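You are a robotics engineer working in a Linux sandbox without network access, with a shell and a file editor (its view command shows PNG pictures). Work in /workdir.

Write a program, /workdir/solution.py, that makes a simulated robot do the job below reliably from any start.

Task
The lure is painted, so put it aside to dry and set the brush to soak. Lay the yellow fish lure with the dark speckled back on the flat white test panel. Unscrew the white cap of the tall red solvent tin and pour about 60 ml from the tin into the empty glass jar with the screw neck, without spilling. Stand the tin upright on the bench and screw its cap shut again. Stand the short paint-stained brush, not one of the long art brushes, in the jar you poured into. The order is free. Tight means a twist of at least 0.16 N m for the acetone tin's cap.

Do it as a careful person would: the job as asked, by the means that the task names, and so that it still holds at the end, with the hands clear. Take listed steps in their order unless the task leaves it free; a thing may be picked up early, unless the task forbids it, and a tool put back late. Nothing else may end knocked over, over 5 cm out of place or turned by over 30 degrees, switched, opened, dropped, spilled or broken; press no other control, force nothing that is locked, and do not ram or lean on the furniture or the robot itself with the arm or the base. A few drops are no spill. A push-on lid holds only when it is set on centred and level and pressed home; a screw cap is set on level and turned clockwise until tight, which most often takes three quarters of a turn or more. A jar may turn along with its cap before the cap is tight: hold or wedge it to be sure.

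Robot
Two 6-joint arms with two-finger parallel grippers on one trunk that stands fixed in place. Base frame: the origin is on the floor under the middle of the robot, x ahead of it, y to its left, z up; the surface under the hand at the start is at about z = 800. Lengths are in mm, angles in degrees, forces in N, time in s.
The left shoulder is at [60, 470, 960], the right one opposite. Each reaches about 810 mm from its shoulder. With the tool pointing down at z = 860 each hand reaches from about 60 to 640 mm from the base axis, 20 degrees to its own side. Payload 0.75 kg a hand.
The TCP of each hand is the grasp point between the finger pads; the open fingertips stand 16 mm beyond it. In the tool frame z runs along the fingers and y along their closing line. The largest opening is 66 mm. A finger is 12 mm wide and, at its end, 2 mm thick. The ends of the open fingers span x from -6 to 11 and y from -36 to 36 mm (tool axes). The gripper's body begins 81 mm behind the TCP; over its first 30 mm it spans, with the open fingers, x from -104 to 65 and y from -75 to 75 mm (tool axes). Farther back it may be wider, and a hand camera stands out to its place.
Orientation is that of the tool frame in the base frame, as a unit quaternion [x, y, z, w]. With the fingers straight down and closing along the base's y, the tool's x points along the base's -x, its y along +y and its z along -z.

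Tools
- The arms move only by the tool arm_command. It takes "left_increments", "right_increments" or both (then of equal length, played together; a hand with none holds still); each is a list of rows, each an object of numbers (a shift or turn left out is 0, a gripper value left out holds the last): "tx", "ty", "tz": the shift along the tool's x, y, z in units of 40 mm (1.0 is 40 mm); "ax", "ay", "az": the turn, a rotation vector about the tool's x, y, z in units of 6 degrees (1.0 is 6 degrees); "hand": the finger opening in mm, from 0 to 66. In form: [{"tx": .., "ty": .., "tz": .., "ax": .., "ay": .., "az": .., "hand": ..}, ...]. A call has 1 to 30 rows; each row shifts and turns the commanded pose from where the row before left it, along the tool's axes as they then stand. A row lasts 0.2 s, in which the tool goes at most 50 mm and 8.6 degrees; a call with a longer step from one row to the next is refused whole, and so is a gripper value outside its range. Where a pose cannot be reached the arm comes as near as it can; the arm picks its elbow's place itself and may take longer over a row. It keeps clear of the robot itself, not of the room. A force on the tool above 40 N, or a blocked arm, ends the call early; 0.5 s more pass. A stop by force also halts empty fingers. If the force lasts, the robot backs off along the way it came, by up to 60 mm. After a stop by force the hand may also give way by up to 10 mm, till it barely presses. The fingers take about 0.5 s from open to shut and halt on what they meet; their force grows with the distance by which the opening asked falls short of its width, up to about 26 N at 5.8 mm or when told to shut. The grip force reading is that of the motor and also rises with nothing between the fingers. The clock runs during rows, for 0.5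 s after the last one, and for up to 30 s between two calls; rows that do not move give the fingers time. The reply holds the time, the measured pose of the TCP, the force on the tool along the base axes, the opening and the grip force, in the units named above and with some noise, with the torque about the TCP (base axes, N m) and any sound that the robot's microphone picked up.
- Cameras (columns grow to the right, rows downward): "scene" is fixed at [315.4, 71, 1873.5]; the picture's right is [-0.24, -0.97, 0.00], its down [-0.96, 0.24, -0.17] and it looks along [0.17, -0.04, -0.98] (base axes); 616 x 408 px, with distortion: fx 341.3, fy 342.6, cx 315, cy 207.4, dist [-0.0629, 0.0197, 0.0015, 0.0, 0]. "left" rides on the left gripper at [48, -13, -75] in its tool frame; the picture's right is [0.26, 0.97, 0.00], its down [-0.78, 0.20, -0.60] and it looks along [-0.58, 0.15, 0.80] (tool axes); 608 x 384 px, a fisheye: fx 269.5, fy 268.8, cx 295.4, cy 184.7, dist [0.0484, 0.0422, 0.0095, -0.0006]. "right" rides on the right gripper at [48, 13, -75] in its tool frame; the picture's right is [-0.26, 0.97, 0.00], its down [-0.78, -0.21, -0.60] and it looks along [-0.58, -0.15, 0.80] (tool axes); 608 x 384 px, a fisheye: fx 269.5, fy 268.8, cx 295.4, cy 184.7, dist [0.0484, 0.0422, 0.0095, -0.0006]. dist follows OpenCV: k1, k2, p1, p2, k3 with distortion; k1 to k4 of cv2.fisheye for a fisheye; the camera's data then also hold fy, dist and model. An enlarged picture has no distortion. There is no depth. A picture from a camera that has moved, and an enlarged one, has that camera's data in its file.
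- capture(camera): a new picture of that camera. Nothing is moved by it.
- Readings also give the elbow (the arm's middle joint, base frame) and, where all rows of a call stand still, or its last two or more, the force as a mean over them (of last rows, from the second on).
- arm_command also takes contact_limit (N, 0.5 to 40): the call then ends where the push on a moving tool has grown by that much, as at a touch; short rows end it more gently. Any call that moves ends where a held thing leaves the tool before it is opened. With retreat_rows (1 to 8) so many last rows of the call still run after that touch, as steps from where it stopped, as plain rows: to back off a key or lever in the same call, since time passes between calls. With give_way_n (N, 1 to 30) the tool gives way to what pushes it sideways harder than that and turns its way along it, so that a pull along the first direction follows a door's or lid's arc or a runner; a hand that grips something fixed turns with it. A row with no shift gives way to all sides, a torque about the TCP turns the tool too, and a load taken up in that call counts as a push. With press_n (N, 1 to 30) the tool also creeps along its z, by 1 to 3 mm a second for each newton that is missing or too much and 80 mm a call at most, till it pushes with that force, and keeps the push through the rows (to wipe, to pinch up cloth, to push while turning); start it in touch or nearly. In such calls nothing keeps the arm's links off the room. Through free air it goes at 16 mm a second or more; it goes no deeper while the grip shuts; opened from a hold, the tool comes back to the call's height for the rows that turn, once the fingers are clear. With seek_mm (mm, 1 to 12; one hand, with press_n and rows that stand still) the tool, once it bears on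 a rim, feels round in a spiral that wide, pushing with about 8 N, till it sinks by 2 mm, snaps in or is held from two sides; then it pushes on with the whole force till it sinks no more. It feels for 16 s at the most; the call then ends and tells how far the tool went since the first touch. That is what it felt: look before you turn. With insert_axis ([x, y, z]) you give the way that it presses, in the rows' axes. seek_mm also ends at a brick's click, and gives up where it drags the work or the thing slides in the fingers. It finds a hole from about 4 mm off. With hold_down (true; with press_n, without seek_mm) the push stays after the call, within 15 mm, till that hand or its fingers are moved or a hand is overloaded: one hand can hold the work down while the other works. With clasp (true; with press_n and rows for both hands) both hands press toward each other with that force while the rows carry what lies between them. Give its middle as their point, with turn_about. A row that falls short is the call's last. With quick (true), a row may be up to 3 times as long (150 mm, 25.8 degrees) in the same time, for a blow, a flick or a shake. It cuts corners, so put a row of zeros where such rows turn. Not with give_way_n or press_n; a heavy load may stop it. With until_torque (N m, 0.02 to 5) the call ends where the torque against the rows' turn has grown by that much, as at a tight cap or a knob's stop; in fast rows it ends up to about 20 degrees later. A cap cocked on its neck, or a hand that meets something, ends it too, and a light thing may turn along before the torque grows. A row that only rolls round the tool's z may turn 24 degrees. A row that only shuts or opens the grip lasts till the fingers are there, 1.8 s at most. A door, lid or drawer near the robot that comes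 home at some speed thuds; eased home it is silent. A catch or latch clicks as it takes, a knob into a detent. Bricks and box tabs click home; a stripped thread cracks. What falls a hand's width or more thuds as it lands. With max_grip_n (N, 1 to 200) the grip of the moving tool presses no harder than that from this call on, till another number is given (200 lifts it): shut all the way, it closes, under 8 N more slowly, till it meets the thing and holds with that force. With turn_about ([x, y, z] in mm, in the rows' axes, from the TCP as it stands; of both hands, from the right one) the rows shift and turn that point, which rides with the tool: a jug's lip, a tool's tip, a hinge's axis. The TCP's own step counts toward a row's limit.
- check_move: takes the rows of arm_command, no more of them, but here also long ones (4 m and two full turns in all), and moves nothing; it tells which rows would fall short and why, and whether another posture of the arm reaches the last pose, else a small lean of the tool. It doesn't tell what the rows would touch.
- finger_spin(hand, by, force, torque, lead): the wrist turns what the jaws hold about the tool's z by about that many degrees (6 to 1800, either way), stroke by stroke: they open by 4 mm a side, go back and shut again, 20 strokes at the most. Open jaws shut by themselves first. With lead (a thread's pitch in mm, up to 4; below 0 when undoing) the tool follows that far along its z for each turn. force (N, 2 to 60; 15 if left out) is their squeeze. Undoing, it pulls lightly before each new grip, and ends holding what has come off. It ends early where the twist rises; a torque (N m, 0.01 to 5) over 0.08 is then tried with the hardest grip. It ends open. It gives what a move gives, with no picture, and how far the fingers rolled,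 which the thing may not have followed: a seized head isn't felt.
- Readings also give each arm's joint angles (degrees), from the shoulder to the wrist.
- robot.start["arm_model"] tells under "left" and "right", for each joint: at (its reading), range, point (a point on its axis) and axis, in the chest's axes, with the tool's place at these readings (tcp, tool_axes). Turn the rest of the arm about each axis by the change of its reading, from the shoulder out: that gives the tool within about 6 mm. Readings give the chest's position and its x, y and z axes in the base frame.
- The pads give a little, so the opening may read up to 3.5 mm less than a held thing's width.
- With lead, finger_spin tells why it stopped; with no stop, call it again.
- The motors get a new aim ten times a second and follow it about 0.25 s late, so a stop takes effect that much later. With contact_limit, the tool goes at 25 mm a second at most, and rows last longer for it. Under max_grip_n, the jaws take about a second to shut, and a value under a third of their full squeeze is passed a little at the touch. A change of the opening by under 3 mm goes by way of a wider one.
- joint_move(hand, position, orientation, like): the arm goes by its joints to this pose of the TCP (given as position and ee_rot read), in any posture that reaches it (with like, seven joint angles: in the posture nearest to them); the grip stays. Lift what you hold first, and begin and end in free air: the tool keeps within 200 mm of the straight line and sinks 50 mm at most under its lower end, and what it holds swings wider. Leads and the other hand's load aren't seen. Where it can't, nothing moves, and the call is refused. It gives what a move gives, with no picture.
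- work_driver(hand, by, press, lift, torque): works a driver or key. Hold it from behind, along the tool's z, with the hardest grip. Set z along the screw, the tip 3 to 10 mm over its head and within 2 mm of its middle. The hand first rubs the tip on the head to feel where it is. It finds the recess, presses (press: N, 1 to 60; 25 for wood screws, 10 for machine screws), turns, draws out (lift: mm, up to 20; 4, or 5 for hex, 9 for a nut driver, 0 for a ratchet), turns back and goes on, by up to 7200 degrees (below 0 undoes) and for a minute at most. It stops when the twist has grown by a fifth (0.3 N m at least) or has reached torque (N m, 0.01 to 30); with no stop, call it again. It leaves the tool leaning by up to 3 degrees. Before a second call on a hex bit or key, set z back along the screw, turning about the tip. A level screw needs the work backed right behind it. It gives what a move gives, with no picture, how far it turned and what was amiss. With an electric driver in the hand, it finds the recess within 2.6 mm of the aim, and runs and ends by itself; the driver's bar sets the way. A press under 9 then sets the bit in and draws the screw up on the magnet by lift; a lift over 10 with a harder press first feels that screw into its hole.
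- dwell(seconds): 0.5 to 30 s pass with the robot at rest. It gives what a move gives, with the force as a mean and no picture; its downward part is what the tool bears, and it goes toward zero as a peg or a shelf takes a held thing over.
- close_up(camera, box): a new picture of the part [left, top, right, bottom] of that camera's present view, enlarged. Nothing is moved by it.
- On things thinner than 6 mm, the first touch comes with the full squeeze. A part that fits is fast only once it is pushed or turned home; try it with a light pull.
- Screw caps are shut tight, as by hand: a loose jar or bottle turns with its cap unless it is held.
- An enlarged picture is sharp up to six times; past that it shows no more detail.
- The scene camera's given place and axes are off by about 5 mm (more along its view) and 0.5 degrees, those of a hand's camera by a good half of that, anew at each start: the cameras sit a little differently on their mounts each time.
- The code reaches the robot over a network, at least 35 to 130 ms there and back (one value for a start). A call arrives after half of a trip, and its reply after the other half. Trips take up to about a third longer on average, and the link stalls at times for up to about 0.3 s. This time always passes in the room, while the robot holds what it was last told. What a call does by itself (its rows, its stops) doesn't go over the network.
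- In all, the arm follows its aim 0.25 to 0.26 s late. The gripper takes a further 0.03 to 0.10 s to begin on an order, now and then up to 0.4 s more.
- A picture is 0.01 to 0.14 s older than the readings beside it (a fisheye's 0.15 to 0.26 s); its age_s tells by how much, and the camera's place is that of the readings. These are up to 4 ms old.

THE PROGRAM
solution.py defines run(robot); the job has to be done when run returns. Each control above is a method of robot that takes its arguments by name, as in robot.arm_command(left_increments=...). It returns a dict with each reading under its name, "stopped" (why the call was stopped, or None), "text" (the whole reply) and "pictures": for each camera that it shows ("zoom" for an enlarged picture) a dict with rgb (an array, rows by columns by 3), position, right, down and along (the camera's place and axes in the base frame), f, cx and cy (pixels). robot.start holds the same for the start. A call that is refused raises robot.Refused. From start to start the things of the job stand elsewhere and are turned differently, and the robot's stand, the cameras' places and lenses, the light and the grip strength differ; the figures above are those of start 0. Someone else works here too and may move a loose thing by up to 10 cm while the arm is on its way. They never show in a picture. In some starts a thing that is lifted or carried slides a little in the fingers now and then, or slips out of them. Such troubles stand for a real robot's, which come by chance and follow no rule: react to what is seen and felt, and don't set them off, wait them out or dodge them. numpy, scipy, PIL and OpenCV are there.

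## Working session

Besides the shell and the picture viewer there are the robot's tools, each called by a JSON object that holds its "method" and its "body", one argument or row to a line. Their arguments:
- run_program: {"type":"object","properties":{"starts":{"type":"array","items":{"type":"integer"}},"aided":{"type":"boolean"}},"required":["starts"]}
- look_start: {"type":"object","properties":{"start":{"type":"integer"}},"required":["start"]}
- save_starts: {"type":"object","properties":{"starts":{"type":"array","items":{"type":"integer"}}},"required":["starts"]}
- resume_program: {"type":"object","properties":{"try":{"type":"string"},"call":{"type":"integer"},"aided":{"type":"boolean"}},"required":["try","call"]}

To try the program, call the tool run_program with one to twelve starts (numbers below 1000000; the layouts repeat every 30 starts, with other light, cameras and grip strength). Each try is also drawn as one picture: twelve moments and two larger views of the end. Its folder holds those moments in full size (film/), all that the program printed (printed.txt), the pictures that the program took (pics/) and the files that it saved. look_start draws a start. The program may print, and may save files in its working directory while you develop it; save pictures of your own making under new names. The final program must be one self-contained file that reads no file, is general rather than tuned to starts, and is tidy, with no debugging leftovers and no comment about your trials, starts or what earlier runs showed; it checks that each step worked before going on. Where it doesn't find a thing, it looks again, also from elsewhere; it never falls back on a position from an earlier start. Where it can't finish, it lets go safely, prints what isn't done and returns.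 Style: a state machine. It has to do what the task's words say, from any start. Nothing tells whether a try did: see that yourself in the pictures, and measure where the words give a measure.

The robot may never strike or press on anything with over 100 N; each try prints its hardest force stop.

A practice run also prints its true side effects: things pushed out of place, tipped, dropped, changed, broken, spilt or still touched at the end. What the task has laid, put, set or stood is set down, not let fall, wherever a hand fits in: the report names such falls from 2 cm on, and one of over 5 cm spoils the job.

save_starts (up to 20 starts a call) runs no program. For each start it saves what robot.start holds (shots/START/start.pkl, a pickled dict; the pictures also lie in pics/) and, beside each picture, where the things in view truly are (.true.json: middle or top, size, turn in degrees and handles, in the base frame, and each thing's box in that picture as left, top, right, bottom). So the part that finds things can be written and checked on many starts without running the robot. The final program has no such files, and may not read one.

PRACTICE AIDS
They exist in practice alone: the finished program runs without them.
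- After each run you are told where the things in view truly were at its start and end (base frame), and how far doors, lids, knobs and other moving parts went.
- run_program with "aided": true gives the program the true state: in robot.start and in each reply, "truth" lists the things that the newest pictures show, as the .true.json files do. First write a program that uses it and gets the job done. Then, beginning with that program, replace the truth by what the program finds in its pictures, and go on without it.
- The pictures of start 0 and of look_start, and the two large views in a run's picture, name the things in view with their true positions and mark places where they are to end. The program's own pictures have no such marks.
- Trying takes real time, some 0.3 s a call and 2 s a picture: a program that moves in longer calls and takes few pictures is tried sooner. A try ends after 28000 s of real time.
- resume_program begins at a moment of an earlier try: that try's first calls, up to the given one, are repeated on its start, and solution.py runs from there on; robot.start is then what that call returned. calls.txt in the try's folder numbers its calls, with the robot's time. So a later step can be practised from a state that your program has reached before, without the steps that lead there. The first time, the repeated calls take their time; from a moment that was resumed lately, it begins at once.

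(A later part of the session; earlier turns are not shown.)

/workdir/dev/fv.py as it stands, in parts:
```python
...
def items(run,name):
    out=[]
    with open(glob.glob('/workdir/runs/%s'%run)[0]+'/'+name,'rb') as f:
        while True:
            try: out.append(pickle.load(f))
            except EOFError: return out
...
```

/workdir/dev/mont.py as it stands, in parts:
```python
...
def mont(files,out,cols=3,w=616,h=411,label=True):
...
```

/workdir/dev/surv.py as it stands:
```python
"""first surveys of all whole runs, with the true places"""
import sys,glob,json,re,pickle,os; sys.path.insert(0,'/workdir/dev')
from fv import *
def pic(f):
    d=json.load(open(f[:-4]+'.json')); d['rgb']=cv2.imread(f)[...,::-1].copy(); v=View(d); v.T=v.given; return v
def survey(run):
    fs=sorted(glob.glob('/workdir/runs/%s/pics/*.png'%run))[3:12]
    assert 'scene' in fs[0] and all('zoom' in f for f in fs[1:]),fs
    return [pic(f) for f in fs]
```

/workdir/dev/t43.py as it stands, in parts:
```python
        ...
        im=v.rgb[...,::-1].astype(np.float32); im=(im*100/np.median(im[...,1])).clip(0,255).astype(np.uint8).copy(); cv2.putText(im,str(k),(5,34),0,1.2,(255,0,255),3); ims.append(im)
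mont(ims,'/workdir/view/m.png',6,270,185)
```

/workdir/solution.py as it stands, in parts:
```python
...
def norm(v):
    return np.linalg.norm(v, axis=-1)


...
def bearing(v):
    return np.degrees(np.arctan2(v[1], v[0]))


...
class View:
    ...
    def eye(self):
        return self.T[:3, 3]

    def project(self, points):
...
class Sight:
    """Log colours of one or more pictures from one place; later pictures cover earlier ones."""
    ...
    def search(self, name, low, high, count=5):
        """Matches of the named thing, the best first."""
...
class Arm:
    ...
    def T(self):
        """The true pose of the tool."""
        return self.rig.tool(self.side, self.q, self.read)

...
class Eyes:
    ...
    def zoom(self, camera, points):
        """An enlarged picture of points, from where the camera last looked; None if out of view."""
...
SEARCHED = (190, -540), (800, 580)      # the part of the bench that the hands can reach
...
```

```bash
cd /workdir; grep -n -i "stop\|force" runs/048_start153/calls.txt | cut -c1-200 | head; ls runs/048_start153/pics | grep -E "^0(4[89]|[5-7]).*png" | tr '\n' ' '; ls runs/048_start155/pics | grep png | tail -13 | tr '\n' ' '; cat > dev/t44.py <<'E'
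from surv import *
END={146:(453,162),147:(326,86),148:(368,121),149:(320,160),150:(320,227),151:(405,162),152:(304,104),153:(308,186),154:(338,104),155:(316,204),157:(341,104),161:(348,108)}
ims=[]
def add(v,k):
    im=v.rgb[...,::-1].astype(np.float32); im=(im*100/max(50,np.median(im[...,1]))).clip(0,255).astype(np.uint8).copy(); cv2.putText(im,str(k),(5,34),0,1.2,(255,0,255),3); ims.append(im)
for k,tin in END.items():
    V=[pic(f) for f in sorted(glob.glob('/workdir/runs/048_start%d/pics/*zoom.png'%k))]
    def mid(v,p): return norm(v.project(np.array([p],float))[0]-np.array(v.rgb.shape[1::-1])/2)<70
    for v in ([v for v in V if v.eye[2]<1200][-1],[v for v in V if v.eye[2]>1200 and mid(v,[*tin,975])][-1],V[-1]): add(v,k)
mont(ims,'/workdir/view/m.png',6,240,165)
print()
for k,name,sl in ((153,'lure',slice(8,14)),(155,'brush',slice(-10,-2))):
    for f in sorted(glob.glob('/workdir/runs/048_start%d/pics/*zoom.png'%k))[sl]:
        ms=Sight(pic(f)).search(name,*SEARCHED)
        if ms and ms[0].whole>.55: print(k,f[-12:],name,ms[0].T[:2,3].round(),round(bearing(ms[0].T[:3,0])),round(ms[0].whole,2))
E
cd dev; python3 t44.py; cd ..; cmp solution.py old/final_047.py && echo same; grep -nE "open\(|pickle|truth|/workdir|sys\.|start[0-9]|TODO|debug" solution.py; grep -n "#" solution.py | grep -v -- "-----" | cut -d'#' -f2- | cut -c1-110
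```

```text
050_zoom.png 052_zoom.png 056_left.png 059_left.png 069_zoom.png 070_zoom.png 074_left.png 077_left.png 279_left.png 296_zoom.png 297_zoom.png 298_zoom.png 299_zoom.png 302_right.png 318_zoom.png 319_zoom.png 320_zoom.png 321_zoom.png 324_right.png 341_zoom.png 349_zoom.png 
153 050_zoom.png lure [405. 278.] 10 0.82
153 069_zoom.png lure [404. 278.] 10 0.81
153 092_zoom.png lure [593. 169.] -55 0.89
153 093_zoom.png lure [593. 169.] -55 0.91
155 299_zoom.png brush [ 262. -329.] 57 0.89
155 320_zoom.png brush [ 266. -402.] 54 0.79
155 321_zoom.png brush [ 266. -402.] 55 0.82
same

 A thing's look is a list of probes. Each probe is a pair of points in the thing's frame whose
 log colours should differ in a given way. The points of a pair move apart with a tolerance.
 tolerances for the rounds of a fit
 A pose, with the mean score of the worse half of the probes (high if the whole thing shows)
 and that of the better half (high if part of it shows).
 the way each joint last moved, -1 to 1
 lag that the friction model leaves unexplained
 the name of the thing in the hand
 its pose in the tool frame
 the least opening at which it can still be there
 things on the bench as upright cylinders: x, y, radius, height
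 things in a hand as balls: x, y, z, radius
 the robot keeps its arms beyond this x or above this z
 the part of the bench that the hands can reach
 how far the wrist rolls either way
 pitch of the cap's thread
 ml to pour
 ml that a further degree gives, and that the same tilt gives again
 the height at which the tin is held
 in the tin's frame
 where the brush is held, in its frame
 Half the size and the height of what shows from above, and the least scores (see Match)
 at which a thing counts as found anywhere and as still in its place.
 where a thing was looked for in vain
 the bench as it looked at first
 from this x on, a thing is well away from the bench's edge and the robot
 it may lie hidden behind something
 a spot where the tin has stood safely
 whether the pouring still lies ahead
 it hangs by its neck
 how far the cap is turned down from the start of the thread
 the tool's height when the cap in its grip is at the start of the thread
 tool poses that right the tin beside the jar
 the jar from above, without the brush
 state: how often it may be entered, the state after trouble in it, the state when it is given up
```

View /workdir/view/m.png

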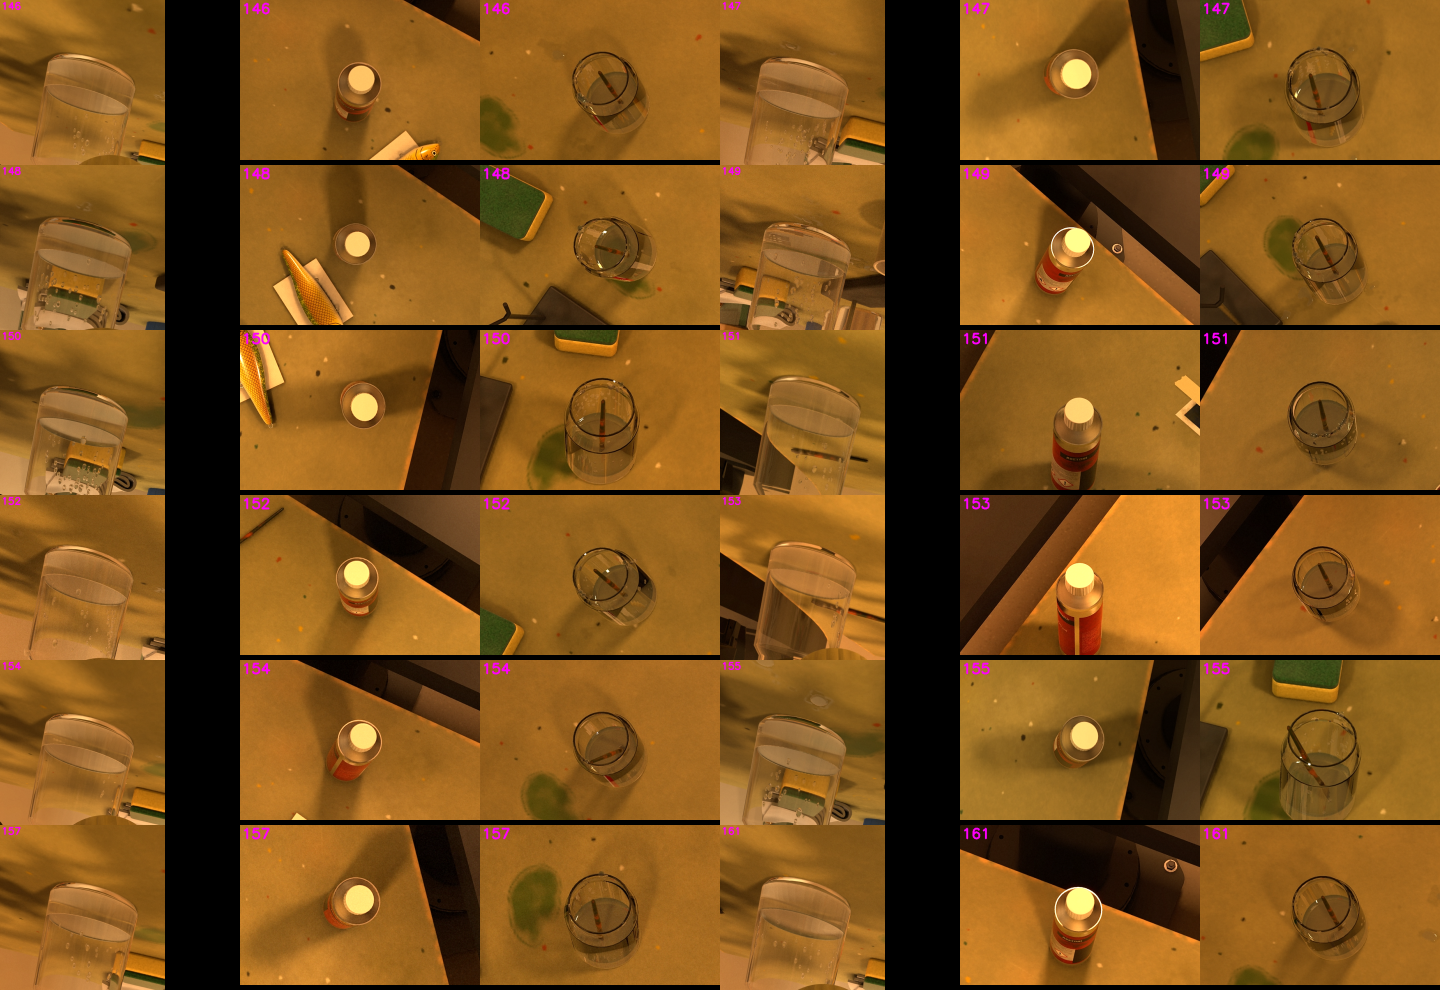

